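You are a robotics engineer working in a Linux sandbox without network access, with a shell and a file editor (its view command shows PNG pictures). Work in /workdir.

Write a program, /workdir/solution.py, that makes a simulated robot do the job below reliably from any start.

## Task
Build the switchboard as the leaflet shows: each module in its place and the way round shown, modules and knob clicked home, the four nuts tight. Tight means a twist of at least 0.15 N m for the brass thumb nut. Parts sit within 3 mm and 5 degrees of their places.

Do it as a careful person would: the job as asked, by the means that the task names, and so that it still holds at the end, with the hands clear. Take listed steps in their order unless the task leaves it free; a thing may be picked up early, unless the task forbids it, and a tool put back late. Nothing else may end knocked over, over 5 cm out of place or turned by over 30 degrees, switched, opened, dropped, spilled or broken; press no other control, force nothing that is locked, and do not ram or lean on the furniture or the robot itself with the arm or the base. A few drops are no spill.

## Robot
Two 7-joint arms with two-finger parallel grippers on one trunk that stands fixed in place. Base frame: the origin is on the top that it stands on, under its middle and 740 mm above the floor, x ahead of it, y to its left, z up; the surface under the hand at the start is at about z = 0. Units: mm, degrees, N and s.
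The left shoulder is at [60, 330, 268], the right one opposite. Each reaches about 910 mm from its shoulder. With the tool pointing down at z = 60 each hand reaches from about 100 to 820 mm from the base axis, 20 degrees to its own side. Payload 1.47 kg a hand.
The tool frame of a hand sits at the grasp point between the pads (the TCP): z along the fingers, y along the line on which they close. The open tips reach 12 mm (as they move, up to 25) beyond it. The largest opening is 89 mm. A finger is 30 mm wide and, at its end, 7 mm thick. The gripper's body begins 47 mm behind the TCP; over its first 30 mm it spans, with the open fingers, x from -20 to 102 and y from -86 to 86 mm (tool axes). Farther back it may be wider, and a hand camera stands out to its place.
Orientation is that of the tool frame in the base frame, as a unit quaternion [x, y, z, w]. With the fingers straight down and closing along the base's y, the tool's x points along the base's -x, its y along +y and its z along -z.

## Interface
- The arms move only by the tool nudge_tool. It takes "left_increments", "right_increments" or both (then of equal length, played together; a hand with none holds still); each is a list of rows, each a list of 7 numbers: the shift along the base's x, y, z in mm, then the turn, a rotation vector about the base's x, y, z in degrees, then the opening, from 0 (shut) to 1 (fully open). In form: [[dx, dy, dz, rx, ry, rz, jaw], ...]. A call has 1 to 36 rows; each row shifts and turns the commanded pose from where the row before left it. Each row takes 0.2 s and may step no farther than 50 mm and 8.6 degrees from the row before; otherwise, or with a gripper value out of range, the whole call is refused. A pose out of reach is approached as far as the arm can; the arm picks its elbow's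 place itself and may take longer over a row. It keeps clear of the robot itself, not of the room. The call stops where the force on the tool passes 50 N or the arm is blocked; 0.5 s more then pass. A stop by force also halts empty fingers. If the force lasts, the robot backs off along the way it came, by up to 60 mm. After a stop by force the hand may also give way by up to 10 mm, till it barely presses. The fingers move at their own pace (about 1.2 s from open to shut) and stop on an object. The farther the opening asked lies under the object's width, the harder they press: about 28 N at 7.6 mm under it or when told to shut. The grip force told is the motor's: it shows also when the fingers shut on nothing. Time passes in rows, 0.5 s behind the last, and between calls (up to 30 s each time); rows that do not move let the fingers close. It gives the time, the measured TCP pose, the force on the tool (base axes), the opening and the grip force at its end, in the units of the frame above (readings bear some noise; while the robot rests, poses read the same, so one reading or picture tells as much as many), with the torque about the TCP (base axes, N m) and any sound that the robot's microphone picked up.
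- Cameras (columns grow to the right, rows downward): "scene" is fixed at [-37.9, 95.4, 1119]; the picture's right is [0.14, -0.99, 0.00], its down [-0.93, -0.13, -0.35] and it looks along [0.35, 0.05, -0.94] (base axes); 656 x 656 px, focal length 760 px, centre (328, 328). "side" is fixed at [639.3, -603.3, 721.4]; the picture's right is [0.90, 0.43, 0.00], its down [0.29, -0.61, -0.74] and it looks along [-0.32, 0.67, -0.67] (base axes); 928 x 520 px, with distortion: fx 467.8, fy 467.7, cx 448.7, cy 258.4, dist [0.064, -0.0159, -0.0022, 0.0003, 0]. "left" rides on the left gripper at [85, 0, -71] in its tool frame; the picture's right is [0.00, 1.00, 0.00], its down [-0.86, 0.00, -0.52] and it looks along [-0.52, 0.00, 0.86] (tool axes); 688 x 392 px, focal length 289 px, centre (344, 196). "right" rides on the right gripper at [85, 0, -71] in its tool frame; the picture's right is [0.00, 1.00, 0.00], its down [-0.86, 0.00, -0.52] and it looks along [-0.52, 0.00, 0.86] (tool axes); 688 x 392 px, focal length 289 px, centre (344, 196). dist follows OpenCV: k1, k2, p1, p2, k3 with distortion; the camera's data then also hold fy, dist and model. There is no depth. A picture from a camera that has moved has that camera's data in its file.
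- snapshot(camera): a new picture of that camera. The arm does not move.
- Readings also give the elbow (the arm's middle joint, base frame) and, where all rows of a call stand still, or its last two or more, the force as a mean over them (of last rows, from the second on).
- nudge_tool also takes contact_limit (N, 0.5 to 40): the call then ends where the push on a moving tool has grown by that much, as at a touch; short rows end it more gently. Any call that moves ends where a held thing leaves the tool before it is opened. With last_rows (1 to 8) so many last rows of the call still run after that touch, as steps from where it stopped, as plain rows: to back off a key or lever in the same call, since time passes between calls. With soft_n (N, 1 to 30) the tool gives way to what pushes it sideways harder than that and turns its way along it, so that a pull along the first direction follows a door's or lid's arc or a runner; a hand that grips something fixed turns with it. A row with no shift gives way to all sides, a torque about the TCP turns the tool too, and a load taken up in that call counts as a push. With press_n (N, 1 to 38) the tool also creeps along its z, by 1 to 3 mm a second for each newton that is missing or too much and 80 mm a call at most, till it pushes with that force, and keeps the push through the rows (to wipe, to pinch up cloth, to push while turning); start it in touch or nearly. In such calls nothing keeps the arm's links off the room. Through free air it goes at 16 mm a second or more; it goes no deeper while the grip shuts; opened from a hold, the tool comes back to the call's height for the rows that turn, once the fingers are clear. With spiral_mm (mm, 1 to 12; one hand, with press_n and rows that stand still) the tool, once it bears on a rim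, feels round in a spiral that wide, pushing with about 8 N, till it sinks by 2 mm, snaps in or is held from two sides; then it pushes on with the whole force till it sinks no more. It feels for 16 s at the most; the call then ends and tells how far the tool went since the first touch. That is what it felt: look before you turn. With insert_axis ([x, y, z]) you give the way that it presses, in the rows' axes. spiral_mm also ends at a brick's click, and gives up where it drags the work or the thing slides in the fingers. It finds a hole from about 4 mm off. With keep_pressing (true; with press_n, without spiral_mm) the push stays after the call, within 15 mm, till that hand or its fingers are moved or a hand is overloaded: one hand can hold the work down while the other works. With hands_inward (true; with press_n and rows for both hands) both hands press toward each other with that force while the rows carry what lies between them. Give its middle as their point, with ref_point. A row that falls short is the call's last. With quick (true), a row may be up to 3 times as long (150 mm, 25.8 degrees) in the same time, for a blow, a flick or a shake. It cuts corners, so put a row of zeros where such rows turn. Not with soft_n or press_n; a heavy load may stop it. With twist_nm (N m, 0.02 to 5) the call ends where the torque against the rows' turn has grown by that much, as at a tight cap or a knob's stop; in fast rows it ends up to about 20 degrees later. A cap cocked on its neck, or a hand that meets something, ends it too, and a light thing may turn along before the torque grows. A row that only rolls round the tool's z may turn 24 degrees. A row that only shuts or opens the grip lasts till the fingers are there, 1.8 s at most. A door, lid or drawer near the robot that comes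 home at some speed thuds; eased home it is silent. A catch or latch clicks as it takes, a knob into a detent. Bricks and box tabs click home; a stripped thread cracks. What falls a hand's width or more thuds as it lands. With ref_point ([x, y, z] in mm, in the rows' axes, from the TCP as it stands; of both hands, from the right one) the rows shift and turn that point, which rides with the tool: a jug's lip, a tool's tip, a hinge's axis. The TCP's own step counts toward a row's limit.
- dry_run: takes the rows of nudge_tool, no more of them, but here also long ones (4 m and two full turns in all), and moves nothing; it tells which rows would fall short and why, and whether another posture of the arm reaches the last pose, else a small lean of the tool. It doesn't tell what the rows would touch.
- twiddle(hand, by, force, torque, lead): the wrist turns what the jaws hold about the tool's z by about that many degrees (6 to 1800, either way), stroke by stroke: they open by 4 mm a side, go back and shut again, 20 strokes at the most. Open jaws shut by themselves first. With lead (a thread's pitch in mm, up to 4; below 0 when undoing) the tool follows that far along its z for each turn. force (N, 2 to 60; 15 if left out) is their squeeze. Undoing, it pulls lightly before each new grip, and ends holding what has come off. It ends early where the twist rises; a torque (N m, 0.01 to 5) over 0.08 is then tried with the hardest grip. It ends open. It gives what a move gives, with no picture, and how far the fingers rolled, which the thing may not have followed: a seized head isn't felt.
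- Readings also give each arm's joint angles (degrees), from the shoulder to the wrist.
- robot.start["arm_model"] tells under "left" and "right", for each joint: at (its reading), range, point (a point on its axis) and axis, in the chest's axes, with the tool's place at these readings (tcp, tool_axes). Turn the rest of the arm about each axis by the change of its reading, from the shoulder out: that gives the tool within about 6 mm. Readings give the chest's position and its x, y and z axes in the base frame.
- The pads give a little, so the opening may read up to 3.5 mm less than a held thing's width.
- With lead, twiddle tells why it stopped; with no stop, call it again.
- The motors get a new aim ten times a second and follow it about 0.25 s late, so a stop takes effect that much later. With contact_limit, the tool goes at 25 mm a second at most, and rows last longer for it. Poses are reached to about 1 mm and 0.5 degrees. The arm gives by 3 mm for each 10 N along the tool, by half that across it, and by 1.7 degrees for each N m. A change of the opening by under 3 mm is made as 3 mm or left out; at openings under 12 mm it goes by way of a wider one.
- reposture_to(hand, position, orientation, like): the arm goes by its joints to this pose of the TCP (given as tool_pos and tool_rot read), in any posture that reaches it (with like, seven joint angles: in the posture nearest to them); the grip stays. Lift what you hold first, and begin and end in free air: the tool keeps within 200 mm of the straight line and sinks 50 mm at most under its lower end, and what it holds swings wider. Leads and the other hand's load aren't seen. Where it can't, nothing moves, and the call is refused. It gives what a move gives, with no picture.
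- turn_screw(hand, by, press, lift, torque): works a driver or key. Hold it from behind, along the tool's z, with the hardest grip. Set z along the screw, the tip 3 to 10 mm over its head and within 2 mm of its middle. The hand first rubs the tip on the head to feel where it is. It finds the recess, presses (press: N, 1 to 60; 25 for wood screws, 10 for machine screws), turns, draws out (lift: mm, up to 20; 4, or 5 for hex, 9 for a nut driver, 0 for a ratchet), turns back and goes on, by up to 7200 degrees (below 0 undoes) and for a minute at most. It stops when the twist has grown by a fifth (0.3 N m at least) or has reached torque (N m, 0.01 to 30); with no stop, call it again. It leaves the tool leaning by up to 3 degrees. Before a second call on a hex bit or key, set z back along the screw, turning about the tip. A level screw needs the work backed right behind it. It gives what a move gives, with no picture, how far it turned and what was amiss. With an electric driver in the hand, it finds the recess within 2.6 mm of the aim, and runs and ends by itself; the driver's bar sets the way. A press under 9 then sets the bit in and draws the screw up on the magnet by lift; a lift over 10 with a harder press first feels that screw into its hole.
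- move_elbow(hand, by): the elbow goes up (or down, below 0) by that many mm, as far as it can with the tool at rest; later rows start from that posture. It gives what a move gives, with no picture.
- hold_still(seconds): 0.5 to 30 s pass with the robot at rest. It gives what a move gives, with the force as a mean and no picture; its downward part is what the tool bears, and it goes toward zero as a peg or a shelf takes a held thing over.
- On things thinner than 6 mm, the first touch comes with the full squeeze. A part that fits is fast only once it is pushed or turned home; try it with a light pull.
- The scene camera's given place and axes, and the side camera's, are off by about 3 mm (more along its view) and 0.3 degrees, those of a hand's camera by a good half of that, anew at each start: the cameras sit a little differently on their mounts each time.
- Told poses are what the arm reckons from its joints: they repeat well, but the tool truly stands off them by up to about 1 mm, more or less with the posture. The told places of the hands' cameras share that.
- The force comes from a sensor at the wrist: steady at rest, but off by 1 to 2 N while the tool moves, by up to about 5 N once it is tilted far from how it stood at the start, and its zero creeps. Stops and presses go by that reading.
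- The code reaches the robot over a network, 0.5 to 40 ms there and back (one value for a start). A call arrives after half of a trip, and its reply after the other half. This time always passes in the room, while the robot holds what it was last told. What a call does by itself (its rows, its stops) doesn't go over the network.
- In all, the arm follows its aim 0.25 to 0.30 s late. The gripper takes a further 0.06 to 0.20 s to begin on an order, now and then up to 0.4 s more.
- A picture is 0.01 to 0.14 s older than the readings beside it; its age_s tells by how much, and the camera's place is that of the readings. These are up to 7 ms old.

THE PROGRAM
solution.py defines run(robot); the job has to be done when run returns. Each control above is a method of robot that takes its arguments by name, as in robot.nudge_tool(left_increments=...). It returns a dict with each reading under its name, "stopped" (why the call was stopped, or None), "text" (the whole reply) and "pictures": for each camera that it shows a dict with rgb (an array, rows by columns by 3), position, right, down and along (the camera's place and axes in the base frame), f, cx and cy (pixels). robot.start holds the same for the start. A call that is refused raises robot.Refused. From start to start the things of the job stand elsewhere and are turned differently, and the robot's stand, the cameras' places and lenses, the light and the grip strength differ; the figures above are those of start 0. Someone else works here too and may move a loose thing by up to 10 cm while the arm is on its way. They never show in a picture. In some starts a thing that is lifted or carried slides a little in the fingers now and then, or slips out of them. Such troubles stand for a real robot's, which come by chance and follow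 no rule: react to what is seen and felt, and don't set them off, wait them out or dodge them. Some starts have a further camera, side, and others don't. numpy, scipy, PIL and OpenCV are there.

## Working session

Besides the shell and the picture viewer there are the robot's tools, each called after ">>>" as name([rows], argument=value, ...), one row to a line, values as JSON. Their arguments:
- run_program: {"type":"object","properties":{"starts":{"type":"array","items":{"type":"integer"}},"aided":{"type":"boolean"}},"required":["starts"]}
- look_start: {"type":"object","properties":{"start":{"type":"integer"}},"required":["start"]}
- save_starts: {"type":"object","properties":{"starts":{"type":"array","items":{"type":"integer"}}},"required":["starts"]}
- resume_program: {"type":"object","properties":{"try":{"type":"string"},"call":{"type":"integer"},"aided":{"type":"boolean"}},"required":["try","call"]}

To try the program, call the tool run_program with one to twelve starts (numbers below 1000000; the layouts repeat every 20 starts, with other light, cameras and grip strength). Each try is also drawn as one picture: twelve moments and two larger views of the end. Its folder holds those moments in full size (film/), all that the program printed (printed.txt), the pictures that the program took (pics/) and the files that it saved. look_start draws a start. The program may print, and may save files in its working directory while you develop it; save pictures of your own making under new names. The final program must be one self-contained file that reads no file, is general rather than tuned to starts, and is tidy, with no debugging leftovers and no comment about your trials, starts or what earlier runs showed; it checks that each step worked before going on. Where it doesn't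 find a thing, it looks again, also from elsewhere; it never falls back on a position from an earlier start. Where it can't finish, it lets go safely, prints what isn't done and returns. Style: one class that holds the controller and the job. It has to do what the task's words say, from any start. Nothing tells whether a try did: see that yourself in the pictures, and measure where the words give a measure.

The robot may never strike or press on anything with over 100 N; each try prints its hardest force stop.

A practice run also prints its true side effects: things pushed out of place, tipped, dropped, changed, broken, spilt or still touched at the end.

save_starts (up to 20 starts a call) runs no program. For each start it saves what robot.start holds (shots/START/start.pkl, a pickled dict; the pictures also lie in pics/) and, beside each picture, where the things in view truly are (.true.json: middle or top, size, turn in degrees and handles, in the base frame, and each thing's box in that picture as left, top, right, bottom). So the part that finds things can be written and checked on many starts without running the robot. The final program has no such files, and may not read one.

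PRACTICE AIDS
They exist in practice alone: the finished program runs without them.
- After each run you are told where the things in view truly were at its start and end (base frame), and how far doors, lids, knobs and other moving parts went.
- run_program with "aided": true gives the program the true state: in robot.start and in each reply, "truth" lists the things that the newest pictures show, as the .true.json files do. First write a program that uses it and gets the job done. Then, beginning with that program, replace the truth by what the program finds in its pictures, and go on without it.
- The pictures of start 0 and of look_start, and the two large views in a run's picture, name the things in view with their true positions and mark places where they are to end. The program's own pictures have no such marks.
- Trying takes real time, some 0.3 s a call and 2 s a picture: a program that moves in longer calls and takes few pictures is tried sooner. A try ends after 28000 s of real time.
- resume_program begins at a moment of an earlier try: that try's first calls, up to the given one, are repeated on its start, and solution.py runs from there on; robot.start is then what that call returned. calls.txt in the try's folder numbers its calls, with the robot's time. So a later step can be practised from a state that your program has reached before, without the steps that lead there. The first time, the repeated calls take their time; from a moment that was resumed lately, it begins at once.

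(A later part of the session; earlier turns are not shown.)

```bash
cd /workdir; cat src/e1_moves.py src/e2_looks.py
```

```text
# ---------------------------------------------------------------- the controller

class Switchboard:
    """Drives both arms, one at a time, and builds the switchboard.

    A step that goes wrong raises RuntimeError; the hand is then freed and the step is begun anew.
    """

    def __init__(self, robot):
        self.robot, self.readings = robot, robot.start
        self.arms = {hand: arm_model(robot.start, hand) for hand in HANDS}
        self.table = np.array([[np.inf] * 2, [-np.inf] * 2])
        for hand, arm in self.arms.items():
            self.hand, self.arm, picture = hand, arm, robot.start["pictures"][hand]
            arm.aim, arm.opening, arm.idle = self.tool(), FULL_OPENING, self.joints()
            arm.mount, arm.hue = np.eye(4), mat_colour(make_view(picture, np.eye(4)))
            self.measure_table(self.view(picture, []))
        self.board, self.leaflet, self.loose, self.stands = None, None, [], []
        self.held, self.fallen, self.lost_at = None, None, np.array([400.0, 0, 0])
        self.tare, self.snapped, self.failures, self.faults = np.zeros(3), False, [], []

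    # ------------------------------------------------------------ readings and plain moves

    def reading(self, name):
        return self.readings[f"{self.hand}_{name}"]

    def tool(self):
        frame = pose(self.reading("tool_pos"))
        frame[:3, :3] = Rotation.from_quat(self.reading("tool_rot")).as_matrix()
        return frame

    def joints(self):
        return np.array(self.reading("joint angles"))

    def force(self):
        return np.array(self.reading("contact_force")) - self.tare

    def command(self, control, **arguments):
        """Calls one of the robot's controls, and returns why it stopped early, if it did."""
        self.readings = getattr(self.robot, control)(**arguments)
        self.snapped |= "snap" in str(self.readings.get("heard"))
        stopped = self.readings["stopped"] or ""
        if stopped:
            self.arm.aim = self.tool()
        if self.held and ("left the tool" in stopped or self.reading("width") < self.held.grasp.width / 2):
            kind, self.held, self.lost_at = self.held.kind, None, self.tool()[:3, 3]
            raise RuntimeError(f"the {kind} slipped out of the fingers")
        return stopped

    def rows(self, step, count, **options):
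        row = [*(np.asarray(step) / count).tolist(), self.arm.opening / FULL_OPENING]
        return self.command("nudge_tool", **{f"{self.hand}_increments": [row] * count}, **options)

    def nudge(self, goal, stride=25, **options):
        """Moves the tool straight to a pose close by."""
        step, self.arm.aim = difference(self.arm.aim, goal), goal
        count = int(np.clip(np.ceil(max(norm(step[:3]) / stride, norm(step[3:]) / 7)), 1, 36))
        return self.rows(step, count, **options)

    def rise(self, by):
        return self.nudge(shifted(self.arm.aim, UP * by))

    def set_fingers(self, opening):
        self.arm.opening = opening
        self.rows(np.zeros(6), 1)

    def let_go(self, opening):
        """Takes the load off the hand and opens it."""
        self.nudge(self.tool())
        self.held = None
        self.set_fingers(opening)

    # ------------------------------------------------------------ keeping clear

    def robot_blocks(self, hand):
        """The camera mast, and the other arm where it stands idle."""
        other = self.arms[HANDS[hand == HANDS[0]]]
        line, tool = links(other, other.idle), forward(other, other.idle)[0]
        return [block(pose((8, 0, 68)), (132, 112, 136), 45), column((-10, 10), 45, 0, 1100), column(other.foot, 75, 0, 190),
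                column(other.foot, 125, 190, 400), *link_blocks(line), block(tool @ pose((25, 0, -75)), (160, 172, 190), 50)]

    def obstacles(self, hand, without=()):
        """The robot, the walls behind the table and at its left end, and everything on it."""
        far, left = self.table[1]
        solids = self.robot_blocks(hand) + [block(pose((far + 100, 0, 400)), (200, 3000, 1600)),
                                            block(pose((300, left + 100, 400)), (3000, 200, 1600))]
        if not self.board:
            return solids + [block(pose((400, 0, 0)), (800, 3000, 200))]
        solids.append(block(self.leaflet.frame @ pose(pitch=30) @ pose((60, 0, 155)), (124, 450, 316)))
        return solids + stand_blocks(self.stands) + [bounding_block(thing.kind, thing.frame) for thing in [self.board, *self.loose]
                                                     if not any(thing is other for other in without)]

    def room(self, hand, joints, opening, obstacles, load=None):
        """By how much the fingers, the hand, the arm and a load are clearer than they have to be."""
        arm = self.arms[hand]
        tool, line = forward(arm, joints)[0], links(arm, joints)
        fingers, body = (apply(tool, points) for points in hand_points(round(opening)))
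        along = np.vstack([np.linspace(start, end, 6) for start, end in zip(line, line[1:])])[3:]
        own = [column(arm.foot, 85, 0, 190), column(arm.foot, 110, 190, 340)]
        spare = [clearance(fingers, obstacles) - 2.5, clearance(body, obstacles + own) - 7, body[:, 2].min() - 10,
                 clearance(along, obstacles, LINK_RADIUS + 30) - LINK_RADIUS]
        if load is not None:
            spare.append(clearance(apply(tool, load), [*obstacles, column(arm.foot, 63, 0, 340)]) - 4)
        return min(spare)

    def effort(self, hand, tool, opening, obstacles):
        """How awkward or cramped it is to come down to this pose; infinite where it can't be done."""
        arm, cost = self.arms[hand], 0
        for height, wanted in ((0, 0), (HOVER, 10)):
            joints = posture(arm, shifted(tool, UP * height))
            if strain(arm, joints) == np.inf or (room := self.room(hand, joints, opening, obstacles)) < wanted:
                return np.inf
            cost = max(cost, strain(arm, joints) + max(0, 10 - room) / 20)
        return cost + 0.7 * sum(hand == other and norm(difference(tool, known)) < 25 for other, known in self.failures)

    def aloft(self, tool, height):
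        """The pose raised to at least this height, at an easy distance from the shoulder."""
        out = (tool[:3, 3] - self.arm.foot)[:2]
        return shifted(tool, [*(unit(out) * np.clip(norm(out), 250, 600) - out), max(0, height - tool[2, 3])])

    def ways(self, goal):
        start = self.tool()
        yield [goal]
        for height in (150, 200, 260, 330):
            first, last = (shifted(tool, UP * max(0, height - tool[2, 3])) for tool in (start, goal))
            middle = self.aloft(tool_pose(np.minimum((start[:3, 3] + goal[:3, 3]) / 2, (400, np.inf, 0))), height)
            middle = turned(middle, 180 + heading(middle[:3, 3] - self.arm.foot), middle[:3, 3])
            yield from ([last, goal], [first, goal], [first, last, goal])
            yield [self.aloft(start, height), self.aloft(goal, height), goal]
            yield [self.aloft(start, height), middle, self.aloft(goal, height), goal]

    def is_clear(self, postures, obstacles):
        """Whether the arm and its load stay clear while the joints go from each posture to the next."""
        load = surface_points(bounding_block(self.held.kind, self.held.grip), 15) if self.held else None
        opening = self.held.grasp.width if self.held else self.arm.opening
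        least = min(10, *(self.room(self.hand, postures[end], opening, obstacles, load) - 2 for end in (0, -1)))
        for start, end in zip(postures, postures[1:]):
            for joints in np.linspace(start, end, int(norm((end - start) * [1, 1, 1, 1, 0.5, 0.5, 0.3]) / 2.5) + 2):
                if forward(self.arm, joints)[0][2, 3] < 60 or self.room(self.hand, joints, opening, obstacles, load) < least:
                    return False
        return True

    def swing(self, joints):
        """Goes by the joints to a posture; in halves where the robot won't make the whole move at once."""
        goal = forward(self.arm, joints)[0]
        try:
            stopped = self.command("reposture_to", hand=self.hand, position=goal[:3, 3].tolist(), like=joints.tolist(),
                                   orientation=Rotation.from_matrix(goal[:3, :3]).as_quat().tolist())
        except self.robot.Refused:
            if np.abs(joints - self.joints()).max() < 45:
                raise
            self.swing((self.joints() + joints) / 2)
            return self.swing(joints)
        if stopped:
            raise RuntimeError(f"the {self.hand} arm was stopped on its way")
        self.arm.aim = goal

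    def travel(self, goal):
        """Takes the hand through free air to a pose, by the first way that is clear."""
        if norm(difference(self.arm.aim, goal)) < 20:
            self.nudge(goal)
            return
        obstacles = self.obstacles(self.hand)
        for stops in self.ways(goal):
            postures = [self.joints()] + [posture(self.arm, stop) for stop in stops]
            if all(strain(self.arm, joints) < np.inf for joints in postures[1:]) and self.is_clear(postures, obstacles):
                try:
                    for joints in postures[1:]:
                        if np.abs(joints - self.joints()).max() > 1:
                            self.swing(joints)
                    return
                except self.robot.Refused:
                    continue
        raise RuntimeError(f"the {self.hand} hand found no clear way")

    def park(self):
        """Takes the hand up and out to its own side."""
        base, (right, left) = self.arm.foot, self.table[:, 1]
        aside = np.clip(base[1] + 200 * np.sign(base[1]), right, left - 160) - base[1]
        out = np.array([np.sqrt(250 ** 2 - aside ** 2), aside])
        self.travel(tool_pose((*(base[:2] + out), 450), 180 + heading(out)))
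        self.arm.idle = self.joints()

    def use(self, hand):
        if hand != self.hand:
            self.park()
            self.hand, self.arm = hand, self.arms[hand]

    # ------------------------------------------------------------ looking

    def view(self, picture, solids):
        """A picture of the hand at work made ready for use, without its fingers and these solids."""
        view = make_view(picture, self.arm.mount)
        fingers = [apply(self.tool(), corners(finger)) for finger in finger_blocks(round(self.reading("width")))]
        for points in fingers + [corners(solid) for solid in solids]:
            view.usable[silhouette(view, points, 3)] = 0
        weigh_colours(view, self.arm.hue)
        view.hand = self.hand
        return view

    def snapshot(self):
        picture = self.robot.snapshot(camera=self.hand)["pictures"][self.hand]
        return self.view(picture, [*self.robot_blocks(self.hand), column(self.arm.foot, 66, 0, 330)])

    def snapshot_from(self, tool):
        self.travel(tool)
        return self.snapshot()

    def measure_table(self, view):
        places = on_level(view, np.argwhere(view.mat)[::7, ::-1], 0)[:, :2]
        low, high = np.percentile(places, (0.05, 99.95), axis=0)
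        self.table = np.array([np.minimum(self.table[0], low), np.maximum(self.table[1], high)])

    def close_off(self, view):
        """Leaves out of the search what lies beyond the table or behind the leaflet."""
        outline = oblong(self.table[1, 0], np.ptp(self.table[:, 1]), self.table[1, 0] / 2, self.table[:, 1].mean())
        view.open &= silhouette(view, ring(outline, 0), 0)
        view.open[covered(view, "leaflet", self.leaflet.frame, 12)] = 0

    def lookouts(self):
        """Poses from which the cameras see all of the table, each with its hand."""
        right, left = self.table[:, 1]
        for hand, outer, inner in (("left", left - 220, 60), ("right", right + 220, -60)):
            inner += (left + right) / 2
            for x, y, lean in ((490, outer, 0), (430, outer, 19), (430, inner, 19), (490, inner, 0)):
                yield hand, camera_at((x, y, 300), 180, lean)

    def survey(self):
        """Finds everything on the table, and how the cameras sit on their mounts."""
        views = []
        for hand, tool in self.lookouts():
            self.use(hand)
            with suppress(RuntimeError):
                views.append(self.snapshot_from(tool))
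        across = np.arange(self.table[0, 1] + 80, self.table[1, 1] - 80, 30)
        self.leaflet = find_large(views, "leaflet", list(product(range(450, 680, 25), across, [0])), [0])
        for view in views:
            self.close_off(view)
        self.board, *self.loose = (find_large(views, kind, list(product(range(100, 600, 30), across, [height])))
                                   for kind, height in ((0, 0), ("grid", STRIP_TOP), ("cover", STRIP_TOP)))
        self.stands = [plate.frame for plate in self.loose]
        for hand in reversed(HANDS):
            self.calibrate(hand)
        for view in views:
            view.camera = view.camera @ self.arms[view.hand].mount
            self.find_parts(view)

    def calibrate(self, hand):
        """Looks at a plate from three turns of the wrist alone, and fits the camera's mount to that."""
        self.use(hand)
        base, obstacles, options = self.arm.foot, self.obstacles(hand), []
        for plate, out in product(self.loose, (0, 50, 100)):
            place = plate.frame[:3, 3] + out * unit((plate.frame[:3, 3] - base) * [1, 1, 0]) + UP * 156
            tools = [tool_pose(place, heading(place - base) + 180 + turn) for turn in (-110, 0, 110)]
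            cost = sum(self.effort(hand, tool, FULL_OPENING, obstacles) for tool in tools) + out / 300 + norm(place - base) / 300
            options.append((cost, plate, tools))
        for _, plate, tools in sorted(options, key=lambda option: option[0])[:3]:
            with suppress(RuntimeError):
                views = [self.snapshot_from(tool) for tool in tools]
                frame, mount, quality = fit_mount(views, shape_of(plate.kind), self.refound(views, plate).frame)
                if quality > 0.45:
                    plate.frame, self.arm.mount = frame, mount
                    return

    def large_things(self):
        return [thing for thing in [self.board, *self.loose] if thing.kind not in STOCK]

    def forget(self, thing):
        self.loose, self.lost_at = [other for other in self.loose if other is not thing], centre(thing)

    def refound(self, views, thing):
        """A known thing fitted anew; a large one that isn't where it was is sought round about."""
        found = judged(views, thing.kind, thing.frame, 3, 4) if thing is self.fallen else identified(views, thing)
        if thing.kind not in STOCK and not is_sound(found):
            found = best_of([found, find_large(views, thing.kind, thing.frame[:3, 3] + lattice(120, 30))])
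        return found

    def follow_up(self, view, thing):
        """Fits a small part anew if the view shows it well; forgets it if it is gone."""
        now = appraised([view], thing.kind, thing.frame, thing.quality)
        if now.shown > 0.6 and now.seen_from < 450 and (now.match < 0.4 or now.seen_from < max(230, 0.8 * thing.seen_from)):
            now = self.refound([view], thing)
            if is_sound(now):
                vars(thing).update(vars(now))
            elif now.match < 0.4:
                return self.forget(thing)
        view.open[covered(view, thing.kind, thing.frame, 5)] = 0

    def find_parts(self, view):
        """Brings the list of small parts up to date with what a view shows."""
        parts = sorted((thing for thing in self.loose if thing.kind in STOCK),
                       key=lambda thing: norm(centre(thing) - view.camera[:3, 3]))
        if any(thing is self.fallen for thing in parts):
            self.follow_up(view, self.fallen)
        for solid in stand_blocks(self.stands) + [bounding_block(thing.kind, thing.frame) for thing in self.large_things()]:
            view.open[silhouette(view, corners(solid).clip((-np.inf, -np.inf, 0)), 4)] = 0
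        for thing in parts:
            if thing is not self.fallen:
                self.follow_up(view, thing)
        tried = []
        while places := [place for place in blobs(view, 450) if all(norm(place - other) > 20 for other in tried)]:
            tried.append(places[0])
            thing = recognise([view], places[0])
            if is_sound(thing) and thing.shown > 0.7:
                self.loose = [other for other in self.loose if norm(centre(other) - centre(thing)) > 20] + [thing]
                view.open[covered(view, thing.kind, thing.frame, 5)] = 0

    def check_grip(self, view):
        """Measures how the held thing sits in the fingers, and takes it out of the view."""
        held, tool = self.held, self.tool()
        fits = [fit_in_hand(view, shape_of(held.kind), tool, held.grip, slack) for slack in (0.4, 3, 7, 14)]
        grip, quality = max(fits, key=lambda fit: fit[1] + 0.15 * (fit is fits[0]))
        if quality + appraised([view], held.kind, tool @ grip, quality).match.clip(0, 0.3) < 0.52:
            raise RuntimeError(f"the {held.kind} doesn't sit in the fingers as it should")
        held.grip = grip
        hidden = covered(view, held.kind, tool @ grip, 3)
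        view.usable[hidden] = view.open[hidden] = 0

    def look(self):
        """Takes a picture and brings all that it shows up to date; what it bore out gets a new seen_from."""
        view = self.snapshot()
        if self.held:
            self.check_grip(view)
        self.close_off(view)
        for thing in self.large_things():
            now = appraised([view], thing.kind, thing.frame, thing.quality)
            if now.shown > 0.15 and now.seen_from < 330:
                now = self.refound([view], thing)
                if is_sound(now):
                    now.frame = nearest_like(thing.kind, now.frame, thing.frame)
                    vars(thing).update(vars(now))
        self.find_parts(Record(**{**vars(view), "open": view.open.copy()}))
        return view

    def confirms(self, thing):
        """Looks, and says whether that showed the thing."""
        thing.seen_from = np.inf
        self.look()
        return thing.seen_from < np.inf

    def look_round(self, place, height):
        """Two views down on a place from different sides, by the hand that gets them more easily."""
        options = []
        for hand in HANDS:
            obstacles = self.obstacles(hand)
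            tools = {yaw: camera_at(apply(pose((*place[:2], height), yaw), (60, 0, 0)), yaw) for yaw in range(0, 360, 45)}
            costs = {yaw: self.effort(hand, tool, self.arms[hand].opening, obstacles) for yaw, tool in tools.items()}
            options += [(costs[a] + costs[b] + 0.3 * (hand != self.hand) - abs(wrap(a - b)) / 900, hand, tools[a], tools[b])
                        for a, b in product(tools, tools) if abs(wrap(a - b)) >= 90]
        _, hand, *tools = min(options, key=lambda option: option[0])
        self.use(hand)
        for tool in tools:
            self.travel(tool)
            yield self.look()

    def parts(self, kind):
        return [thing for thing in self.loose if thing.kind == kind]

    def is_missing(self, kind):
        return len(self.parts(kind)) < sum(other == kind for other, *_ in STEPS[self.board.kind:])

    def inspect(self, kind, place):
        """Looks round a place for a missing part; if it isn't flat on the table, then lying anyhow, far and near."""
        for height, reach in ((280, 150), (220, 20)):
            views = []
            for view in self.look_round(place, height):
                if not self.is_missing(kind):
                    return
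                views.append(view)
            for view, thing in product(views, self.loose):
                if thing.kind in STOCK:
                    view.open[covered(view, thing.kind, thing.frame, 1)] = 0
            places = place * (1, 1, 0) + lattice(reach, 10 if kind in STOCK else 20)
            for thing in self.large_things():
                beneath = distance(bounding_block(thing.kind, thing.frame), places + UP * 17) < 0
                places[beneath, 2] = 50 if thing is self.board else 19
            found = find_askew(views, kind, places, self.large_things())
            if not is_sound(found):
                return
            place = centre(found)
        self.fallen = found
        self.loose.append(found)

    def seek(self, kind):
        """The loose parts of a kind. While one is missing the table is searched, outward from where it was lost."""
        right, left = self.table[:, 1]
        stations = [self.lost_at, *map(np.array, product((200, 400, 600), np.linspace(right + 150, left - 150, 5), [0]))]
        for place in sorted(stations, key=lambda place: norm(place - stations[0])):
            if self.is_missing(kind):
                for thing in self.loose:
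                    thing.seen_from = np.inf
                with suppress(RuntimeError, self.robot.Refused):
                    self.inspect(kind, place)
        if not self.parts(kind):
            raise RuntimeError(f"no {kind} was found")
        return self.parts(kind)
```

```bash
cd /workdir; cat src/e3_job.py
```

```text
    # ------------------------------------------------------------ planning

    def resting_places(self, part, reserved):
        """For each way that a part can rest, the poses in which it can be set down, each with its extra cost."""
        obstacles = self.obstacles(self.hand, [part]) + [footprint(frame) for frame in reserved]
        if part.kind in PLATES:
            frames = [nearest_like("cover", stand, part.frame) @ pose((x, y, 0)) for stand in self.stands
                      for x in (-30, 0, 30) for y in (-50, 0, 50) if norm(stand[:3, 3] - part.frame[:3, 3]) < 100]
            return [(pose(), [(frame, 0) for frame in frames if clearance(rim(frame, 30), obstacles) > 10])]
        spots = np.array(list(product(range(180, 660, 20), np.arange(*self.table[:, 1], 20)[4:-3], [0])))
        spots = np.vstack([centre(part) * (1, 1, 0), spots])
        room = np.min([distance(solid, spots + UP * 12) for solid in obstacles], axis=0)
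        detour = norm(spots - centre(part)) + norm(spots - centre(self.board))
        costs, chosen = (detour - detour.min()) / 1200 + (80 - room).clip(0) / 150, []
        for i in np.argsort(costs):
            if room[i] > ELBOW_ROOM and len(chosen) < 24 and all(norm(spots[i] - spots[j]) > 55 for j in chosen):
                chosen.append(i)
        return [(rest, [option for frames in placed(rest, spots[chosen], range(0, 360, 30)) for option in zip(frames, costs[chosen])])
                for rest in rests_of(part.kind) if chosen]

    def grasp_effort(self, step, kind, obstacles):
        """How hard it is to have the hand at a step's place, with the part held as the step has it."""
        tool = step.frame @ step.grasp.tool
        raised = off_the_table(tool, step.grasp.width)
        slack = 5 if kind in PLATES else 12 if step.stage == "put" and step.frame[2, 2] < 0.9 else 0.5
        if raised[2, 3] - tool[2, 3] > slack:
            return np.inf
        effort = self.effort(step.hand, raised, step.grasp.opening, obstacles) + abs(tool[2, 1])
        if kind == "nut" and step.stage == "fit" and effort < np.inf:
            effort += 150 / (self.free_roll(step.hand, tool, obstacles) + 1e-9) - 1
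        return effort

    def steps_after(self, step, kind, goals, places):
        """The steps that can follow one, each with its extra cost and the least number of moves still left."""
        if step.stage == "put":
            for hand, grasp in product(HANDS, grasps_of(kind)):
                if is_workable(step.frame @ grasp.tool):
                    left = 1 if grasp.fits else 2 + int(grasp.tool[2, 2] > -0.45) + int(grasp.tool[2, 2] > 0.9)
                    yield Record(stage="pick", hand=hand, grasp=grasp, frame=step.frame), grasp.cost + 0.1 * (hand != step.hand), left
            return
        for goal in goals if step.grasp.fits else ():
            yield Record(stage="fit", hand=step.hand, grasp=step.grasp, frame=goal), 1, 0
        for rest, options in places:
            extra, left = 1 + 0.2 * (not is_usual(kind, rest)), 1 + int(rest[2, 2] < 0.9) + int(rest[2, 2] < -0.5)
            for frame, detour in options if is_workable(rest @ step.grasp.tool) else ():
                yield Record(stage="put", hand=step.hand, grasp=step.grasp, frame=frame), extra + detour, left

    def plan(self, part, seat, reserved=()):
        """The first of the easiest moves that take a part to its seat, or None.

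        The search goes best first over picks and puts, and works out a step's effort only when its turn comes.
        With reserved, the poses that the board is to go through, the first move puts the part out of their way.
        """
        turns = (0, 180) if part.kind == "grid" else like_turns(part.kind)
        goals = [[self.board.frame, *reserved][-1] @ seat @ pose(yaw=turn) for turn in turns]
        obstacles = {(hand, last): self.obstacles(hand, [part, self.board] if last else [part])
                     for hand, last in product(HANDS, (False, True))}
        places, order, reached, known = self.resting_places(part, reserved), count(), set(), {}

        def effort(step):
            key = step.stage, step.hand, step.grasp.opening, ((step.frame @ step.grasp.tool).round(2) + 0).tobytes()
            if key not in known:
                known[key] = self.grasp_effort(step, part.kind, obstacles[step.hand, step.stage == "fit"])
            return known[key]

        easiest = min(effort(Record(stage="fit", hand=hand, grasp=grasp, frame=goal))
                      for hand, grasp, goal in product(HANDS, grasps_of(part.kind), goals) if grasp.fits)
        queue = [(0, -1, Record(stage="put", hand=self.hand, frame=part.frame, cost=0, weighed=True, first=None))]
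        while queue and easiest < np.inf and len(known) < 8000:
            rank, _, step = heappop(queue)
            state = (step.hand, id(step.grasp), not step.first) if step.stage == "pick" else (step.stage, step.frame.tobytes(), not reached)
            if state in reached:
                continue
            if not step.weighed:
                step.cost, step.weighed = step.cost + effort(step), True
                if step.cost < np.inf:
                    heappush(queue, (rank + effort(step) - 0.2, next(order), step))
                continue
            if step.stage == "fit":
                return Record(part=part, whole_cost=step.cost, **vars(step.first or step))
            for new, extra, left in self.steps_after(step, part.kind, goals if step.first or not reserved else [], places):
                new.cost, new.weighed = step.cost + extra, False
                new.first = step.first or (step if reached and step.stage == "put" else None)
                heappush(queue, (new.cost + (1.3 * left + easiest if left else 0) + 0.2, next(order), new))
            reached.add(state)
        return None

    def free_roll(self, hand, tool, obstacles):
        """How far the hand can roll clockwise from this pose, up to one stroke."""
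        arm, joints = self.arms[hand], posture(self.arms[hand], tool)
        for angle in range(15, 151, 15):
            rolled = joints + np.eye(7)[6] * arm.sense * angle
            if strain(arm, rolled) == np.inf or self.room(hand, rolled, 35, obstacles) < 0:
                return angle - 15
        return 150

    def next_move(self, kind, seat):
        """The move to make with a part of this kind: a fallen one comes first, then the one that is easiest to fit."""
        parts, moves, goal = self.seek(kind), [], (self.board.frame @ seat)[:3, 3]
        parts.sort(key=lambda part: (part is not self.fallen, part.frame[2, 2] < 0.9, norm(centre(part) - goal)))
        for part in parts:
            if move := self.plan(part, seat):
                if part is self.fallen or move.whole_cost < (1.8 if part.frame[2, 2] > 0.9 else 2.8):
                    return move
                moves.append(move)
        if not moves:
            raise RuntimeError(f"there is no way to take the {kind} to its place")
        return min(moves, key=lambda move: move.whole_cost)

    # ------------------------------------------------------------ getting the board into reach

    def spare_reach(self, board):
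        """By how much the places still to be filled are farther from the arms' feet and the mast than is needed."""
        places = apply(board, [(x, y, 0) for _, x, y, _ in STEPS[self.board.kind:]])
        return (norm(places[:, None] - [*(arm.foot for arm in self.arms.values()), (0, 0, 0)]) - (225, 225, 175)).min()

    def in_the_way(self, course):
        """The small parts that the board would crowd in going through these poses."""
        parts = [thing for thing in self.loose if thing.kind in STOCK]
        before, *after = (distance(footprint(frame), np.reshape([centre(part) for part in parts], (-1, 3)))
                          for frame in (self.board.frame, *course))
        return [part for part, crowded in zip(parts, np.min(after, 0) < np.minimum(before, ELBOW_ROOM) - 3) if crowded]

    def board_course(self):
        """The poses through which to slide the board into reach, with the least way and the least to clear."""
        fixed = self.obstacles(self.hand, [self.board, *(thing for thing in self.loose if thing.kind in STOCK)])
        steps = np.array([[*shift, 0, 0, turn] for shift in lattice(160, 8) for turn in range(-45, 46, 9)])
        costs = np.maximum(norm(steps[:, :3]) / 50, np.abs(steps[:, 5]) / 30) + norm(steps) / 200
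        courses = np.stack([stepped(self.board.frame[None], steps * share, np.zeros(3))[0] for share in (1 / 3, 2 / 3, 1)], 1)
        best, least = None, np.inf
        for cost, course in ((costs[i], courses[i]) for i in np.argsort(costs)):
            if cost < least and self.spare_reach(course[-1]) > 0:
                cost += sum(1 if part.frame[2, 2] > 0.9 else 0.3 for part in self.in_the_way(course))
                if cost < least and min(clearance(rim(frame, 15), fixed) for frame in course) > 8:
                    best, least = list(course), cost
        return best

    def slide_board(self, course):
        """Sets one part out of the board's way or, if there is none, slides the board along its course."""
        for part in self.in_the_way(course):
            if move := self.plan(part, next(pose(place) for kind, *place in STEPS if kind == part.kind), course):
                self.pick(move)
                return self.set_down(move.frame)
        if self.in_the_way(course):
            raise RuntimeError("there is no way to make room for the board")
        options = []
        for hand, grasp in product(HANDS, grasps_of(self.board.kind)):
            tools, obstacles = [frame @ grasp.tool for frame in (self.board.frame, *course)], self.obstacles(hand, [self.board])
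            cost = max(self.effort(hand, tool, grasp.opening, obstacles) for tool in tools) + grasp.cost + 0.1 * (hand != self.hand)
            if cost < np.inf and np.ptp([posture(self.arms[hand], tool)[6] for tool in tools]) < 120:
                options.append(Record(part=self.board, hand=hand, grasp=grasp, cost=cost))
        if not options:
            raise RuntimeError("there is no way to slide the board")
        move = min(options, key=lambda option: option.cost)
        grip = self.take_hold(move)
        for frame in course:
            if self.nudge(frame @ inverse(grip), stride=6, contact_limit=14):
                break
        self.board.frame = upright(self.tool() @ grip)
        self.let_go(move.grasp.opening)
        self.rise(HOVER)
        self.look()

    # ------------------------------------------------------------ taking, carrying and setting down

    def take_hold(self, move):
        """Looks at a thing from above and grips it, if it still lies as the move has it; returns its pose in the hand."""
        part, grasp, kind, planned = move.part, move.grasp, move.part.kind, move.part.frame
        name = "board" if part is self.board else kind
        self.use(move.hand)
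        self.failures.append((self.hand, planned @ grasp.tool))
        if self.arm.opening != grasp.opening:
            self.set_fingers(grasp.opening)
        self.travel(shifted(planned @ grasp.tool, UP * HOVER))
        if not self.confirms(part):
            self.forget(part)
            raise RuntimeError(f"the {name} wasn't seen where it lay")
        frame = nearest_like(kind, part.frame, planned)
        if part.kind != kind or norm(difference(planned, frame)) > 10:
            self.failures.pop()
            raise RuntimeError(f"the {name} lies otherwise than it seemed")
        tool = off_the_table(frame @ grasp.tool, grasp.width)
        joints = posture(self.arm, tool)
        if joints is None or self.room(self.hand, joints, grasp.opening, self.obstacles(self.hand, [part])) < -1.5:
            raise RuntimeError(f"there is no room to take the {name}")
        self.nudge(shifted(tool, UP * 40))
        if self.nudge(tool, stride=5, contact_limit=6):
            raise RuntimeError(f"the fingers met something at the {name}")
        self.set_fingers(0)
        if abs(self.reading("width") - grasp.width) > 2.5:
            self.set_fingers(grasp.opening)
            raise RuntimeError(f"the fingers didn't close on the {name}")
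        self.failures.pop()
        return inverse(tool) @ frame

    def pick(self, move):
        grip = self.take_hold(move)
        self.held = Record(kind=move.part.kind, grasp=move.grasp, grip=grip, origin=self.arm.aim @ grip)
        self.forget(move.part)
        self.rise(HOVER)

    def carry_over(self, place, on_board):
        """Brings the held thing above a place on the table or the board; returns the tool's pose down there."""
        def goal():
            return (self.board.frame @ place if on_board else place) @ inverse(self.held.grip)

        height = HOVER + 10 * (self.held.kind in PLATES) - place[2, 3] if on_board else HOVER
        for _ in range(4):
            self.travel(shifted(goal(), UP * height))
            if not self.confirms(self.board) and on_board:
                raise RuntimeError("the board wasn't seen where it stood")
            if norm(difference(self.arm.aim, shifted(goal(), UP * height))) < 8:
                self.nudge(shifted(goal(), UP * height))
                self.tare, self.snapped = np.array(self.reading("contact_force")), False
                return goal()
        raise RuntimeError(f"the {self.held.kind} didn't come to rest over its place")

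    def set_down(self, frame):
        held, tool = self.held, self.carry_over(frame, False)
        if clearance(apply(frame, shape_of(held.kind).corners), [bounding_block(t.kind, t.frame) for t in self.loose]) < 2:
            raise RuntimeError(f"the place for the {held.kind} is taken")
        self.release_at(tool, frame)

    def release_at(self, tool, frame):
        held = self.held
        self.nudge(shifted(off_the_table(tool, held.grasp.width), UP * 30))
        self.nudge(off_the_table(shifted(tool, UP * -2), held.grasp.width), stride=4, contact_limit=3)
        self.let_go(held.grasp.opening)
        self.loose.append(Record(kind=held.kind, frame=frame, quality=0.5, seen_from=HOVER))
        self.rise(HOVER)

    def get_clear(self):
        """Lifts the hand over everything; what it still holds after a setback goes back where it came from."""
        if self.tool()[2, 3] < 105:
            self.nudge(shifted(self.tool(), UP * (135 - self.tool()[2, 3])))
        if self.held:
            tool = self.held.origin @ inverse(self.held.grip)
            self.travel(shifted(tool, UP * HOVER))
            self.release_at(tool, self.held.origin)

    # ------------------------------------------------------------ fitting the parts

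    def height_over(self, goal):
        return self.tool()[2, 3] - goal[2, 3]

    def bear_down(self, goal, above, most):
        """Pushes down in small steps, giving way sideways, until low enough, a snap or this force."""
        for _ in range(45):
            push = self.force()
            if self.snapped or push[2] > most or self.height_over(goal) < above:
                break
            self.nudge(shifted(self.arm.aim, [*(0.09 * push[:2]).clip(-1.2, 1.2), -1.2 if push[2] < 8 else -2]))

    def enter(self, goal, above, engaged, most):
        """Lowers the held part until it is that far above its goal, or at least engaged; else feels for the way in."""
        if self.nudge(shifted(goal, UP * above), stride=4, contact_limit=6 if self.held.kind in PLATES else 3.5):
            self.bear_down(goal, above + 0.7, most)
        if self.height_over(goal) > engaged:
            self.nudge(self.tool())
            self.rows(np.zeros(6), 5, press_n=max(most, 9), spiral_mm=3, insert_axis=[0, 0, -1])
            self.arm.aim = self.tool()
        if self.height_over(goal) > engaged:
            raise RuntimeError(f"the {self.held.kind} didn't go into its place")

    def touch(self, point, opening):
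        """Lifts the fingers off a part and feels down onto a point of it; returns the tool's pose if it is home."""
        self.rise(24)
        self.set_fingers(opening)
        home = tool_pose(point + UP * tip_reach(opening), tool_numbers(self.arm.aim)[3])
        self.nudge(shifted(home, UP * 19))
        self.tare = np.array(self.reading("contact_force"))
        self.nudge(shifted(home, UP * -3), stride=4, contact_limit=3)
        return home

    def click_home(self, kind, seat):
        """Presses a module or the knob home with the fingertips, astride what stands out of its face."""
        top = {"knob": KNOB_TOP, "rocker": 30.5}.get(kind, CAP_TOP)
        beside = [x - seat[0, 3] for other, x, y, _ in STEPS[:self.board.kind] if other in NARROW and y == seat[1, 3]]
        aside = -4 * sum(np.sign(gap) for gap in beside if abs(gap) < 25)
        for along in (0, 3, -3):
            home = self.touch(apply(self.board.frame @ seat, (aside, along, top)), {"fan": 20, "lamp": 22, "breaker": 33}.get(kind, 0))
            unloaded = self.arm.aim
            self.bear_down(home, -3, 42)
            height = self.height_over(home)
            self.nudge(unloaded)
            if self.snapped and height < 2:
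                return
        self.faults.append(f"a {kind} didn't click home")

    def fit_module(self, goal, seat):
        held = self.held
        self.enter(goal, *((1, 8, 19) if held.kind == "knob" else (6.5, 14.5, 14)))
        self.let_go(round(held.grasp.width) + 9)
        self.click_home(held.kind, seat)

    def fit_grid(self, goal, seat):
        self.enter(goal, -1.5, 2.5, 12)
        self.let_go(46)

    def fit_cover(self, goal, seat):
        """The fingers can't follow the cover between the modules, so it slides the rest of the way on the studs."""
        above = 60.5 + tip_reach(self.held.grasp.width) - goal[2, 3]
        self.enter(goal, above, above + 2, 8)
        self.let_go(36)
        for _ in range(3):
            home = self.touch(apply(self.board.frame, (0, 0, COVER_TOP)), 0)
            if self.height_over(home) < 1.8:
                return
            self.rows(np.zeros(6), 5, press_n=12, spiral_mm=2)
            self.arm.aim = self.tool()
        self.faults.append("the cover doesn't lie flat")

    def fit_nut(self, goal, seat):
        stroke = max(30, self.free_roll(self.hand, goal, self.obstacles(self.hand, [self.board])))
        self.enter(goal, 2, 9, 4)
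        self.held, tight = None, False
        for _ in range(3300 // stroke):
            tight = "rose to the torque" in self.command("twiddle", hand=self.hand, by=stroke, lead=0.8, torque=0.2)
            self.arm.aim, self.arm.opening = self.tool(), 31
            if tight:
                break
            back = wrap(tool_numbers(goal)[3] - tool_numbers(self.arm.aim)[3])
            self.rows([0, 0, 0, *(self.arm.aim[:3, 2] * -back)], int(abs(back) / 22) + 1)
            self.arm.aim = self.tool()
        self.set_fingers(36)
        home = self.touch(apply(self.board.frame @ seat, UP * NUT_TOP), 0)
        if not tight or self.height_over(home) > 2:
            self.faults.append("a nut isn't tight on the cover")

    # ------------------------------------------------------------ the job

    def do_step(self, kind, seat):
        """Makes one move toward fitting a part of this kind."""
        if self.spare_reach(self.board.frame) < -10 and (course := self.board_course()):
            return self.slide_board(course)
        move = self.next_move(kind, seat)
        place = pose(seat[:3, 3], round(heading((inverse(self.board.frame) @ move.frame)[:, 0]) / 30) * 30)
        self.pick(move)
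        if move.stage == "put":
            return self.set_down(move.frame)
        goal = self.carry_over(place, True)
        {"grid": self.fit_grid, "cover": self.fit_cover, "nut": self.fit_nut}.get(kind, self.fit_module)(goal, seat)
        if kind == "grid":
            self.board.frame = self.board.frame @ shifted(place, -place[:3, 3])
        self.board.kind += 1

    def build(self):
        self.survey()
        for number, (kind, *place) in enumerate(STEPS):
            self.failures = []
            for _ in range(20):
                try:
                    self.get_clear()
                    self.do_step(kind, pose(place))
                except (RuntimeError, self.robot.Refused) as setback:
                    print(f"Trying again: {setback}.")
                if self.board.kind > number:
                    break
            else:
                self.faults.append(f"the {kind} and the parts after it aren't fitted")
                break
        self.get_clear()
        self.park()
        print("Not done: " + "; ".join(self.faults) + "." if self.faults else "The switchboard is built.")


def run(robot):
    Switchboard(robot).build()
```

```bash
cd /workdir; cat src/b2_edges.py src/b3_colours.py
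```

```text
# ---------------------------------------------------------------- fitting shapes to edges in pictures

def make_view(picture, mount):
    told = pose(picture["position"])
    told[:3, :3] = Rotation.from_matrix(np.c_[picture["right"], picture["down"], picture["along"]]).as_matrix()
    rgb = cv2.GaussianBlur(picture["rgb"].astype(np.float32), (0, 0), 0.7)
    usable = np.pad(np.ones(np.subtract(rgb.shape[:2], 6), np.uint8), 3)
    return Record(camera=told @ mount, focal=picture["f"], rgb=rgb, usable=usable,
                  centre=np.array([picture["cx"], picture["cy"]]) - 0.5)


def project(view, points):
    """The pixels of points that are given in the camera's own frame."""
    return points[..., :2] / points[..., 2:].clip(1) * view.focal + view.centre


def pixel_index(view, pixels):
    """Rows and columns for looking pixels up; those outside the picture land on its unusable border."""
    rows, columns = view.usable.shape
    return (pixels[..., 1] + 0.5).clip(0, rows - 1).astype(int), (pixels[..., 0] + 0.5).clip(0, columns - 1).astype(int)


def silhouette(view, points, margin):
    """The mask of the convex body with these corners, widened by so many pixels."""
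    points, mask = apply(inverse(view.camera), points), np.zeros_like(view.usable)
    ahead, behind = points[points[:, 2] >= 15], points[points[:, 2] < 15, None]
    if len(ahead):
        cuts = ahead + (behind - ahead) * (ahead[:, 2:] - 15) / (ahead[:, 2:] - behind[..., 2:])
        hull = cv2.convexHull(project(view, np.vstack([ahead, *cuts])).round().astype(np.int32))
        cv2.fillConvexPoly(mask, hull, 1)
        cv2.polylines(mask, [hull], True, 1, 2 * margin + 1)
    return mask > 0


def covered(view, kind, frame, margin):
    """The mask of what a thing hides; a plate's openings stay free."""
    mask = silhouette(view, apply(frame, shape_of(kind).corners), margin)
    for outline in openings_of(kind):
        below, above = (silhouette(view, apply(frame, ring(outline, height)), 0) for height in (0, 6))
        mask &= cv2.erode(np.uint8(below & above), np.ones((2 * margin + 1,) * 2, np.uint8)) == 0
    return mask


def in_sight(shape, points, eye):
    """Which of the points on a shape aren't hidden from the eye by the shape itself."""
    rays, clear = unit(eye - points), np.ones(len(points), bool)
    for planes in shape.solids:
        gap, rate = -(points @ planes[:, :3].T + planes[:, 3] + 0.05), rays @ planes[:, :3].T + 1e-9
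        enter, leave = np.where(rate < 0, gap / rate, 0.1).max(1), np.where(rate > 0, gap / rate, 1e9).min(1)
        clear &= enter.clip(0.1) >= leave
    return clear


def seen_edges(view, shape, frame):
    """The visible edge points of a shape at this pose in the camera's frame, their pixels and normals."""
    eye, edges = inverse(frame)[:3, 3], shape.edges
    first, second = (((eye - edges[:, :3]) * edges[:, i:i + 3]).sum(1) > 0 for i in (6, 9))
    pixels = project(view, apply(frame, edges[:, :3]))
    keep = np.where(edges[:, 12] > 0, first != second, first | second) & (view.usable[pixel_index(view, pixels)] > 0)
    keep[keep] = in_sight(shape, edges[keep, :3], eye)
    edges, pixels = edges[keep], pixels[keep]
    along = unit(project(view, apply(frame, edges[:, :3] + 0.1 * edges[:, 3:6])) - pixels)
    return edges[:, :3], pixels, along[:, ::-1] * [1, -1]


def edge_profiles(view, pixels, normals, reach):
    """How sharply the picture changes across each edge point, in quarter pixels from -reach to reach."""
    offsets = np.arange(-4 * reach - 3, 4 * reach + 4)[:, None] / 4
    colours = 0
    for aside in (-1, 0, 1):
        at = ((pixels + aside * normals[:, ::-1] * [1, -1])[:, None] + offsets * normals[:, None]).astype(np.float32)
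        colours = colours + cv2.remap(view.rgb, at[..., 0], at[..., 1], cv2.INTER_CUBIC, borderMode=cv2.BORDER_REPLICATE) / 3
    return norm(colours[:, 6:] - colours[:, :-6]) / np.sqrt(4 * colours[:, 3:-3].mean(2).clip(8) + 50)


def measure_edges(views, shape, placing, values, spread, reach):
    """Edge profiles in all views, and how far each edge point moves across itself with each value."""
    profiles, rates = [np.zeros((0, 8 * reach + 1))], [np.zeros((0, len(values)))]
    for view in views:
        points, pixels, normals = seen_edges(view, shape, placing(view, values))
        if len(points):
            profiles.append(edge_profiles(view, pixels, normals, reach))
            moves = [project(view, apply(placing(view, values + step), points)) - pixels for step in np.diag(spread) / 100]
            rates.append((np.array(moves) * normals).sum(2).T * 100)
    return np.vstack(profiles), np.vstack(rates)


def best_shift(profiles, rates):
    """The change of the values, within one spread each, that lays most edge points on edges."""
    random, best = np.random.default_rng(0), np.zeros((1, rates.shape[1]))
    strength, rows = np.tanh(profiles / 3), np.arange(len(profiles))
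    for width in (1, 0.35, 0.15):
        tries = np.vstack([best, (best + random.uniform(-width, width, (900 // len(best), *best.shape)).clip(-1, 1)).reshape(-1, best.shape[1])])
        columns = (4 * tries @ rates.T + profiles.shape[1] / 2).clip(0, profiles.shape[1] - 1).astype(int)
        best = tries[np.argsort(-strength[rows, columns].mean(1))[:12]]
    return best[0]


def align(views, shape, placing, spread, search=True):
    """Fits the values of placing(view, values), which gives the shape's pose in a view's camera frame.

    Returns them with the share of the visible edge points that lie on an edge.
    """
    values, spread = np.zeros(len(spread)), np.array(spread, float)
    if search:
        profiles, rates = measure_edges(views, shape, placing, values, spread, 16)
        values += best_shift(profiles, rates) * spread if len(rates) else 0
    for reach in (3, 2, 2):
        profiles, rates = measure_edges(views, shape, placing, values, spread, reach)
        if len(rates) < 12:
            return values, 0.0
        offsets, rows = np.arange(1 - 4 * reach, 4 * reach) / 4, np.arange(len(rates))
        before, middle, after = profiles[:, :-2], profiles[:, 1:-1], profiles[:, 2:]
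        peaks = ((middle >= before) & (middle > after)) * middle
        i = (np.sqrt(peaks) * np.exp(-(offsets / reach) ** 2)).argmax(1)
        found = offsets[i] + ((before - after) / (before - 2 * middle + after).clip(None, -1e-6))[rows, i].clip(-1, 1) / 8
        trust, step = np.tanh(peaks[rows, i]) ** 2, np.zeros(len(values))
        for _ in range(5):
            weights = trust / (1 + ((found - rates @ step) / (0.25 * reach)) ** 2)
            step = np.linalg.solve((rates.T * weights) @ rates + np.eye(len(values)), (rates.T * weights) @ found - values / spread)
        values += step * spread
    return values, float(np.mean(trust * np.exp(-((found - rates @ step) / 0.9) ** 2)))


def fit_in_place(views, kind, frame, spread):
    """A thing's pose after shifts and turns of about these spreads; those without a spread are left out."""
    def shoved(values):
        return stepped(frame[None], (values @ np.eye(6)[spread > 0])[None], middle_of(kind))[0, 0]

    values, quality = align(views, shape_of(kind), lambda view, v: inverse(view.camera) @ shoved(v), spread[spread > 0])
    return shoved(values), quality


def fit_in_hand(view, shape, tool, grip, slack):
    """A held thing's pose in the tool frame: between the pads it can slide and swing by about slack."""
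    def slipped(values):
        return pose(UP * 18) @ small_move(values) @ shifted(grip, UP * -18)

    values, quality = align([view], shape, lambda view, v: inverse(view.camera) @ tool @ slipped(v),
                            (slack, 0.8, slack, 0.6, 1.5 * slack, 0.6))
    return slipped(values), quality


def fit_mount(views, shape, frame):
    """How a hand's camera truly sits on its mount, from views of one level thing with the hand turned."""
    def slid(values):
        return frame @ pose((*values[:2], 0), values[2])

    values, quality = align(views, shape, lambda view, v: inverse(view.camera @ small_move(v[3:])) @ slid(v),
                            (2, 2, 0.5, 2, 2, 4, 0.25, 0.25, 0.25), search=False)
    return slid(values), small_move(values[3:]), quality


# ---------------------------------------------------------------- finding things by their colours

def colour_features(view):
    return np.log(view.rgb + 4) @ np.float32([[1, -0.5, 1 / 3], [0, 1, 1 / 3], [-1, -0.5, 1 / 3]])


def mat_colour(view):
    """The hue that the mat has in this camera: that of the greenest large part of the picture."""
    hues = colour_features(view)[::3, ::3, :2].reshape(-1, 2)
    return np.median(hues[hues[:, 1] > np.percentile(hues[:, 1], 93) - 0.05], axis=0)


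def weigh_colours(view, hue):
    """Adds where the mat is seen, and for each material how much each pixel speaks for it, from -1 to 1."""
    def spread_out(values):
        small = cv2.resize(values, None, fx=1 / 8, fy=1 / 8, interpolation=cv2.INTER_AREA)
        return cv2.resize(cv2.GaussianBlur(small, (0, 0), 4), values.shape[::-1])

    def like_mat(hues):
        return 1 / (1 + np.square(hues / np.float32([0.11, 0.07])).sum(2) ** 3)

    features = colour_features(view) - np.float32([*hue, 0])
    weights = like_mat(features[..., :2]) * view.usable + np.float32(1e-4)
    features[..., 2] -= spread_out(weights * features[..., 2]) / spread_out(weights)
    dark = 0.5 - np.tanh(5 * (features[..., 2] + 0.95)) / 2
    mat = like_mat(features[..., :2] + features[..., 2:].clip(-0.8, 0) * np.float32([0.09, 0.04])) * (1 - dark)
    view.mat = cv2.morphologyEx((mat > 0.5) * view.usable, cv2.MORPH_OPEN, np.ones((7, 7), np.uint8))
    view.foreign, view.evidence = mat < 0.5, np.empty((len(COLOURS), *mat.shape), np.float32)
    for layer, (material, (mean, spread)) in zip(view.evidence, COLOURS.items()):
        alike = 1 / (1 + (np.square((features - np.float32(mean)) / np.float32(spread)).sum(2) / 8) ** 2)
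        if material == "black":
            alike = np.maximum(alike, dark * (features[..., 1] > -0.25))
        elif material == "brass":
            alike = np.maximum(alike, 0.7 * (features[..., 2] > 0.8) * (features[..., 0] > 0.18))
        layer[:] = (1 - mat) * (1.2 * alike - 0.2) - mat
    view.open = view.usable.copy()


def on_level(view, pixels, height):
    """Where the rays through these pixels meet a level; rays that don't are taken very far."""
    rays = np.c_[(pixels - view.centre) / view.focal, np.ones(len(pixels))] @ view.camera[:3, :3].T
    return view.camera[:3, 3] + rays * (height - view.camera[2, 3]) / rays[:, 2:].clip(None, -1e-3)


def support(views, faces, frames):
    """For a shape at each of many poses: the summed evidence under its faces, and their pixels in view and in all."""
    result = np.zeros((3, len(frames)))
    for view in views:
        seen = (inverse(view.camera) @ frames).astype(np.float32)
        turn = seen[:, :3, :3].transpose(0, 2, 1)
        points = faces[:, :3].astype(np.float32) @ turn + seen[:, None, :3, 3]
        facing = -(points * (faces[:, 3:6].astype(np.float32) @ turn)).sum(2)
        areas = faces[:, 6] * facing.clip(0) * view.focal ** 2 / points[..., 2].clip(60) ** 3
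        index = pixel_index(view, project(view, points))
        counted = areas * view.open[index]
        result += [(counted * view.evidence[(faces[:, 7].astype(int), *index)]).sum(1), counted.sum(1), areas.sum(1)]
    return result


def placed(frame, places, yaws):
    """A pose over the origin, brought to each of the places with each of the turns."""
    steps = np.array([[*place, 0, 0, yaw] for yaw in yaws for place in places], float)
    return stepped(frame[None], steps, inverse(frame)[:3, 3])[0].reshape(len(yaws), -1, 4, 4)


def climb(views, kind, frames, steps, keep, samples):
    """Moves each guess toward better support, in ever smaller steps, and keeps the best of them."""
    faces = shape_of(kind).faces
    faces = faces[:samples] * np.r_[np.ones(6), max(1, len(faces) / samples), 1]
    moves = np.vstack([np.zeros(6), np.diag(steps)[steps > 0], -np.diag(steps)[steps > 0]])
    for scale, share in ((1, 1), (1, 1), (1, 0.6), (0.6, 0.6), (0.6, 0.6), (0.4, 0.6), (0.25, 0.6), (0.15, 0)):
        for _ in range(len(moves) // 6):
            tries = stepped(frames, scale * moves, middle_of(kind))
            scores = support(views, faces, tries.reshape(-1, 4, 4))[0].reshape(len(frames), -1)
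            frames = tries[np.arange(len(frames)), scores.argmax(1)]
        order = np.argsort(-scores.max(1))[:max(keep, int(len(frames) * share))]
        frames, best = frames[order], scores[order].max(1)
    return list(zip(best, frames))


def is_usual(kind, frame):
    """Whether the thing stands upright or, being narrow, lies on its side."""
    return frame[2, 2] > 0.9 or (kind in NARROW and abs(frame[2, 0]) > 0.9)


def seen_faces(view, kind, frame):
    shape, eye = shape_of(kind), apply(inverse(frame), view.camera[:3, 3])
    faces = shape.faces[((eye - shape.faces[:, :3]) * shape.faces[:, 3:6]).sum(1) > 0]
    return faces[in_sight(shape, faces[:, :3], eye)]


def discounted(view, things):
    """The view, in which the colours that known things have speak for nothing else."""
    evidence = view.evidence.copy()
    for thing in things:
        faces = seen_faces(view, thing.kind, thing.frame)
        pixels = project(view, apply(inverse(view.camera) @ thing.frame, faces[:, :3]))
        for material in set(faces[:, 7].astype(int)):
            mask = np.zeros_like(view.usable)
            mask[pixel_index(view, pixels[faces[:, 7] == material])] = 1
            np.minimum(evidence[material], 0, out=evidence[material], where=cv2.dilate(mask, np.ones((9, 9), np.uint8)) > 0)
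    return Record(**{**vars(view), "evidence": evidence})


def appraised(views, kind, frame, quality):
    """A thing at this pose, with how well its colours bear it out and how much of it is shown."""
    evidence, shown, whole = sum(support([view], seen_faces(view, kind, frame), frame[None])[:, 0] for view in views)
    return Record(kind=kind, frame=frame, quality=quality, match=evidence / (shown + 1), shown=shown / (whole + 1),
                  score=evidence * quality * (1 if is_usual(kind, frame) else 0.65),
                  seen_from=min(norm(view.camera[:3, 3] - frame[:3, 3]) for view in views))


def judged(views, kind, frame, shift, turn, freedom=FLAT):
    return appraised(views, kind, *fit_in_place(views, kind, frame, np.repeat([shift, turn], 3) * freedom))


def is_sound(thing):
    return thing.match > 0.4 and thing.quality > (0.33 if thing.kind in STOCK else 0.25)


def centre(thing):
    return apply(thing.frame, middle_of(thing.kind))


def nearest_like(kind, frame, other):
    """Of the poses in which a thing is just as in this one, the nearest to another."""
    return min((frame @ pose(yaw=turn) for turn in like_turns(kind)), key=lambda like: norm(difference(like, other)))


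def best_of(things):
    return max(things, key=lambda thing: thing.score)


def identified(views, thing):
    """The best of all modules that have this one's outline, each tried every way round."""
    thing = judged(views, thing.kind, thing.frame, 3, 6 if thing.kind in STOCK else 1.5)
    if thing.kind not in WIDE + NARROW:
        return thing
    kinds = WIDE if thing.kind in WIDE else NARROW
    turns = range(0, 360, 90 if thing.kind in WIDE and abs(thing.frame[2, 2]) > 0.9 else 180)
    return best_of(judged(views, kind, thing.frame @ pose(yaw=turn), 1, 1.5) for kind in kinds for turn in turns)


def recognise(views, place):
    """The small part that best explains what the views show at this place on the table."""
    guesses = []
    for kind in STOCK:
        for rest in rests_of(kind):
            yaws = [0] if kind in ROUND and abs(rest[2, 2]) > 0.9 else range(0, 360, 30)
            starts = placed(rest, [place * (1, 1, 0)], yaws)[:, 0]
            score, frame = climb(views, kind, starts, np.repeat([5, 12], 3) * FLAT, 1, 260)[0]
            guesses.append((score * (1 if is_usual(kind, rest) else 0.75), kind, frame))
    things = []
    for _, kind, frame in sorted(guesses, key=lambda guess: -guess[0])[:7]:
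        things += [judged(views, kind, turned(frame, turn, apply(frame, middle_of(kind))), 3, 6) for turn in (0, 180)]
    return identified(views, best_of(things))


def search(views, kind, places, yaws, freedom=FLAT):
    """The poses that best explain a thing of known kind, which rests near one of the places and turns."""
    faces, starts = shape_of(kind).faces[:120], []
    for frames in (frames for rest in rests_of(kind) for frames in placed(rest, places, yaws)):
        starts += list(frames[np.argsort(-support(views, faces, frames)[0])[:3]])
    steps, keep, samples = ((4, 10), 10, 260) if kind in STOCK else ((12, 6), 3, 1500)
    return [frame for _, frame in climb(views, kind, np.array(starts), np.repeat(steps, 3) * freedom, keep, samples)]


def find_large(views, kind, places, yaws=range(0, 180, 20), freedom=FLAT):
    """The box, a plate or the leaflet."""
    turns = (0,) if kind in (0, "cover", "leaflet") else (0, 180)
    return best_of(judged(views, kind, frame @ pose(yaw=turn), 5, 2, freedom)
                   for frame in search(views, kind, places, yaws, freedom) for turn in turns)


def find_askew(views, kind, places, known):
    """A thing that has fallen, and may lie at any tilt on the known ones."""
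    telling = [discounted(view, known) for view in views]
    if kind in PLATES:
        found = find_large(telling, kind, places, range(0, 180, 15), ANYHOW)
    else:
        turns = [0] if kind in ROUND else range(0, 360, 90 if kind in WIDE else 180)
        found = best_of(judged(telling, kind, frame @ pose(yaw=turn), 2.5, 6, ANYHOW)
                        for frame in search(telling, kind, places, range(0, 360, 30), ANYHOW) for turn in turns)
    return judged(views, kind, found.frame, 1.5, 3 if kind in STOCK else 1, ANYHOW)


def blobs(view, farthest):
    """The places on the table of what is in view, not the mat and not yet explained; the largest first."""
    spots = cv2.morphologyEx(view.foreign * view.open, cv2.MORPH_OPEN, np.ones((5, 5), np.uint8))
    _, _, stats, pixels = cv2.connectedComponentsWithStats(spots)
    places = on_level(view, pixels[1:], 12)
    ranges = norm(places - view.camera[:3, 3])
    areas = stats[1:, cv2.CC_STAT_AREA] * (apply(inverse(view.camera), places)[:, 2] / view.focal) ** 3 * view.focal / ranges
    return [places[i] for i in np.argsort(-areas) if areas[i] > 170 and ranges[i] < farthest]
```

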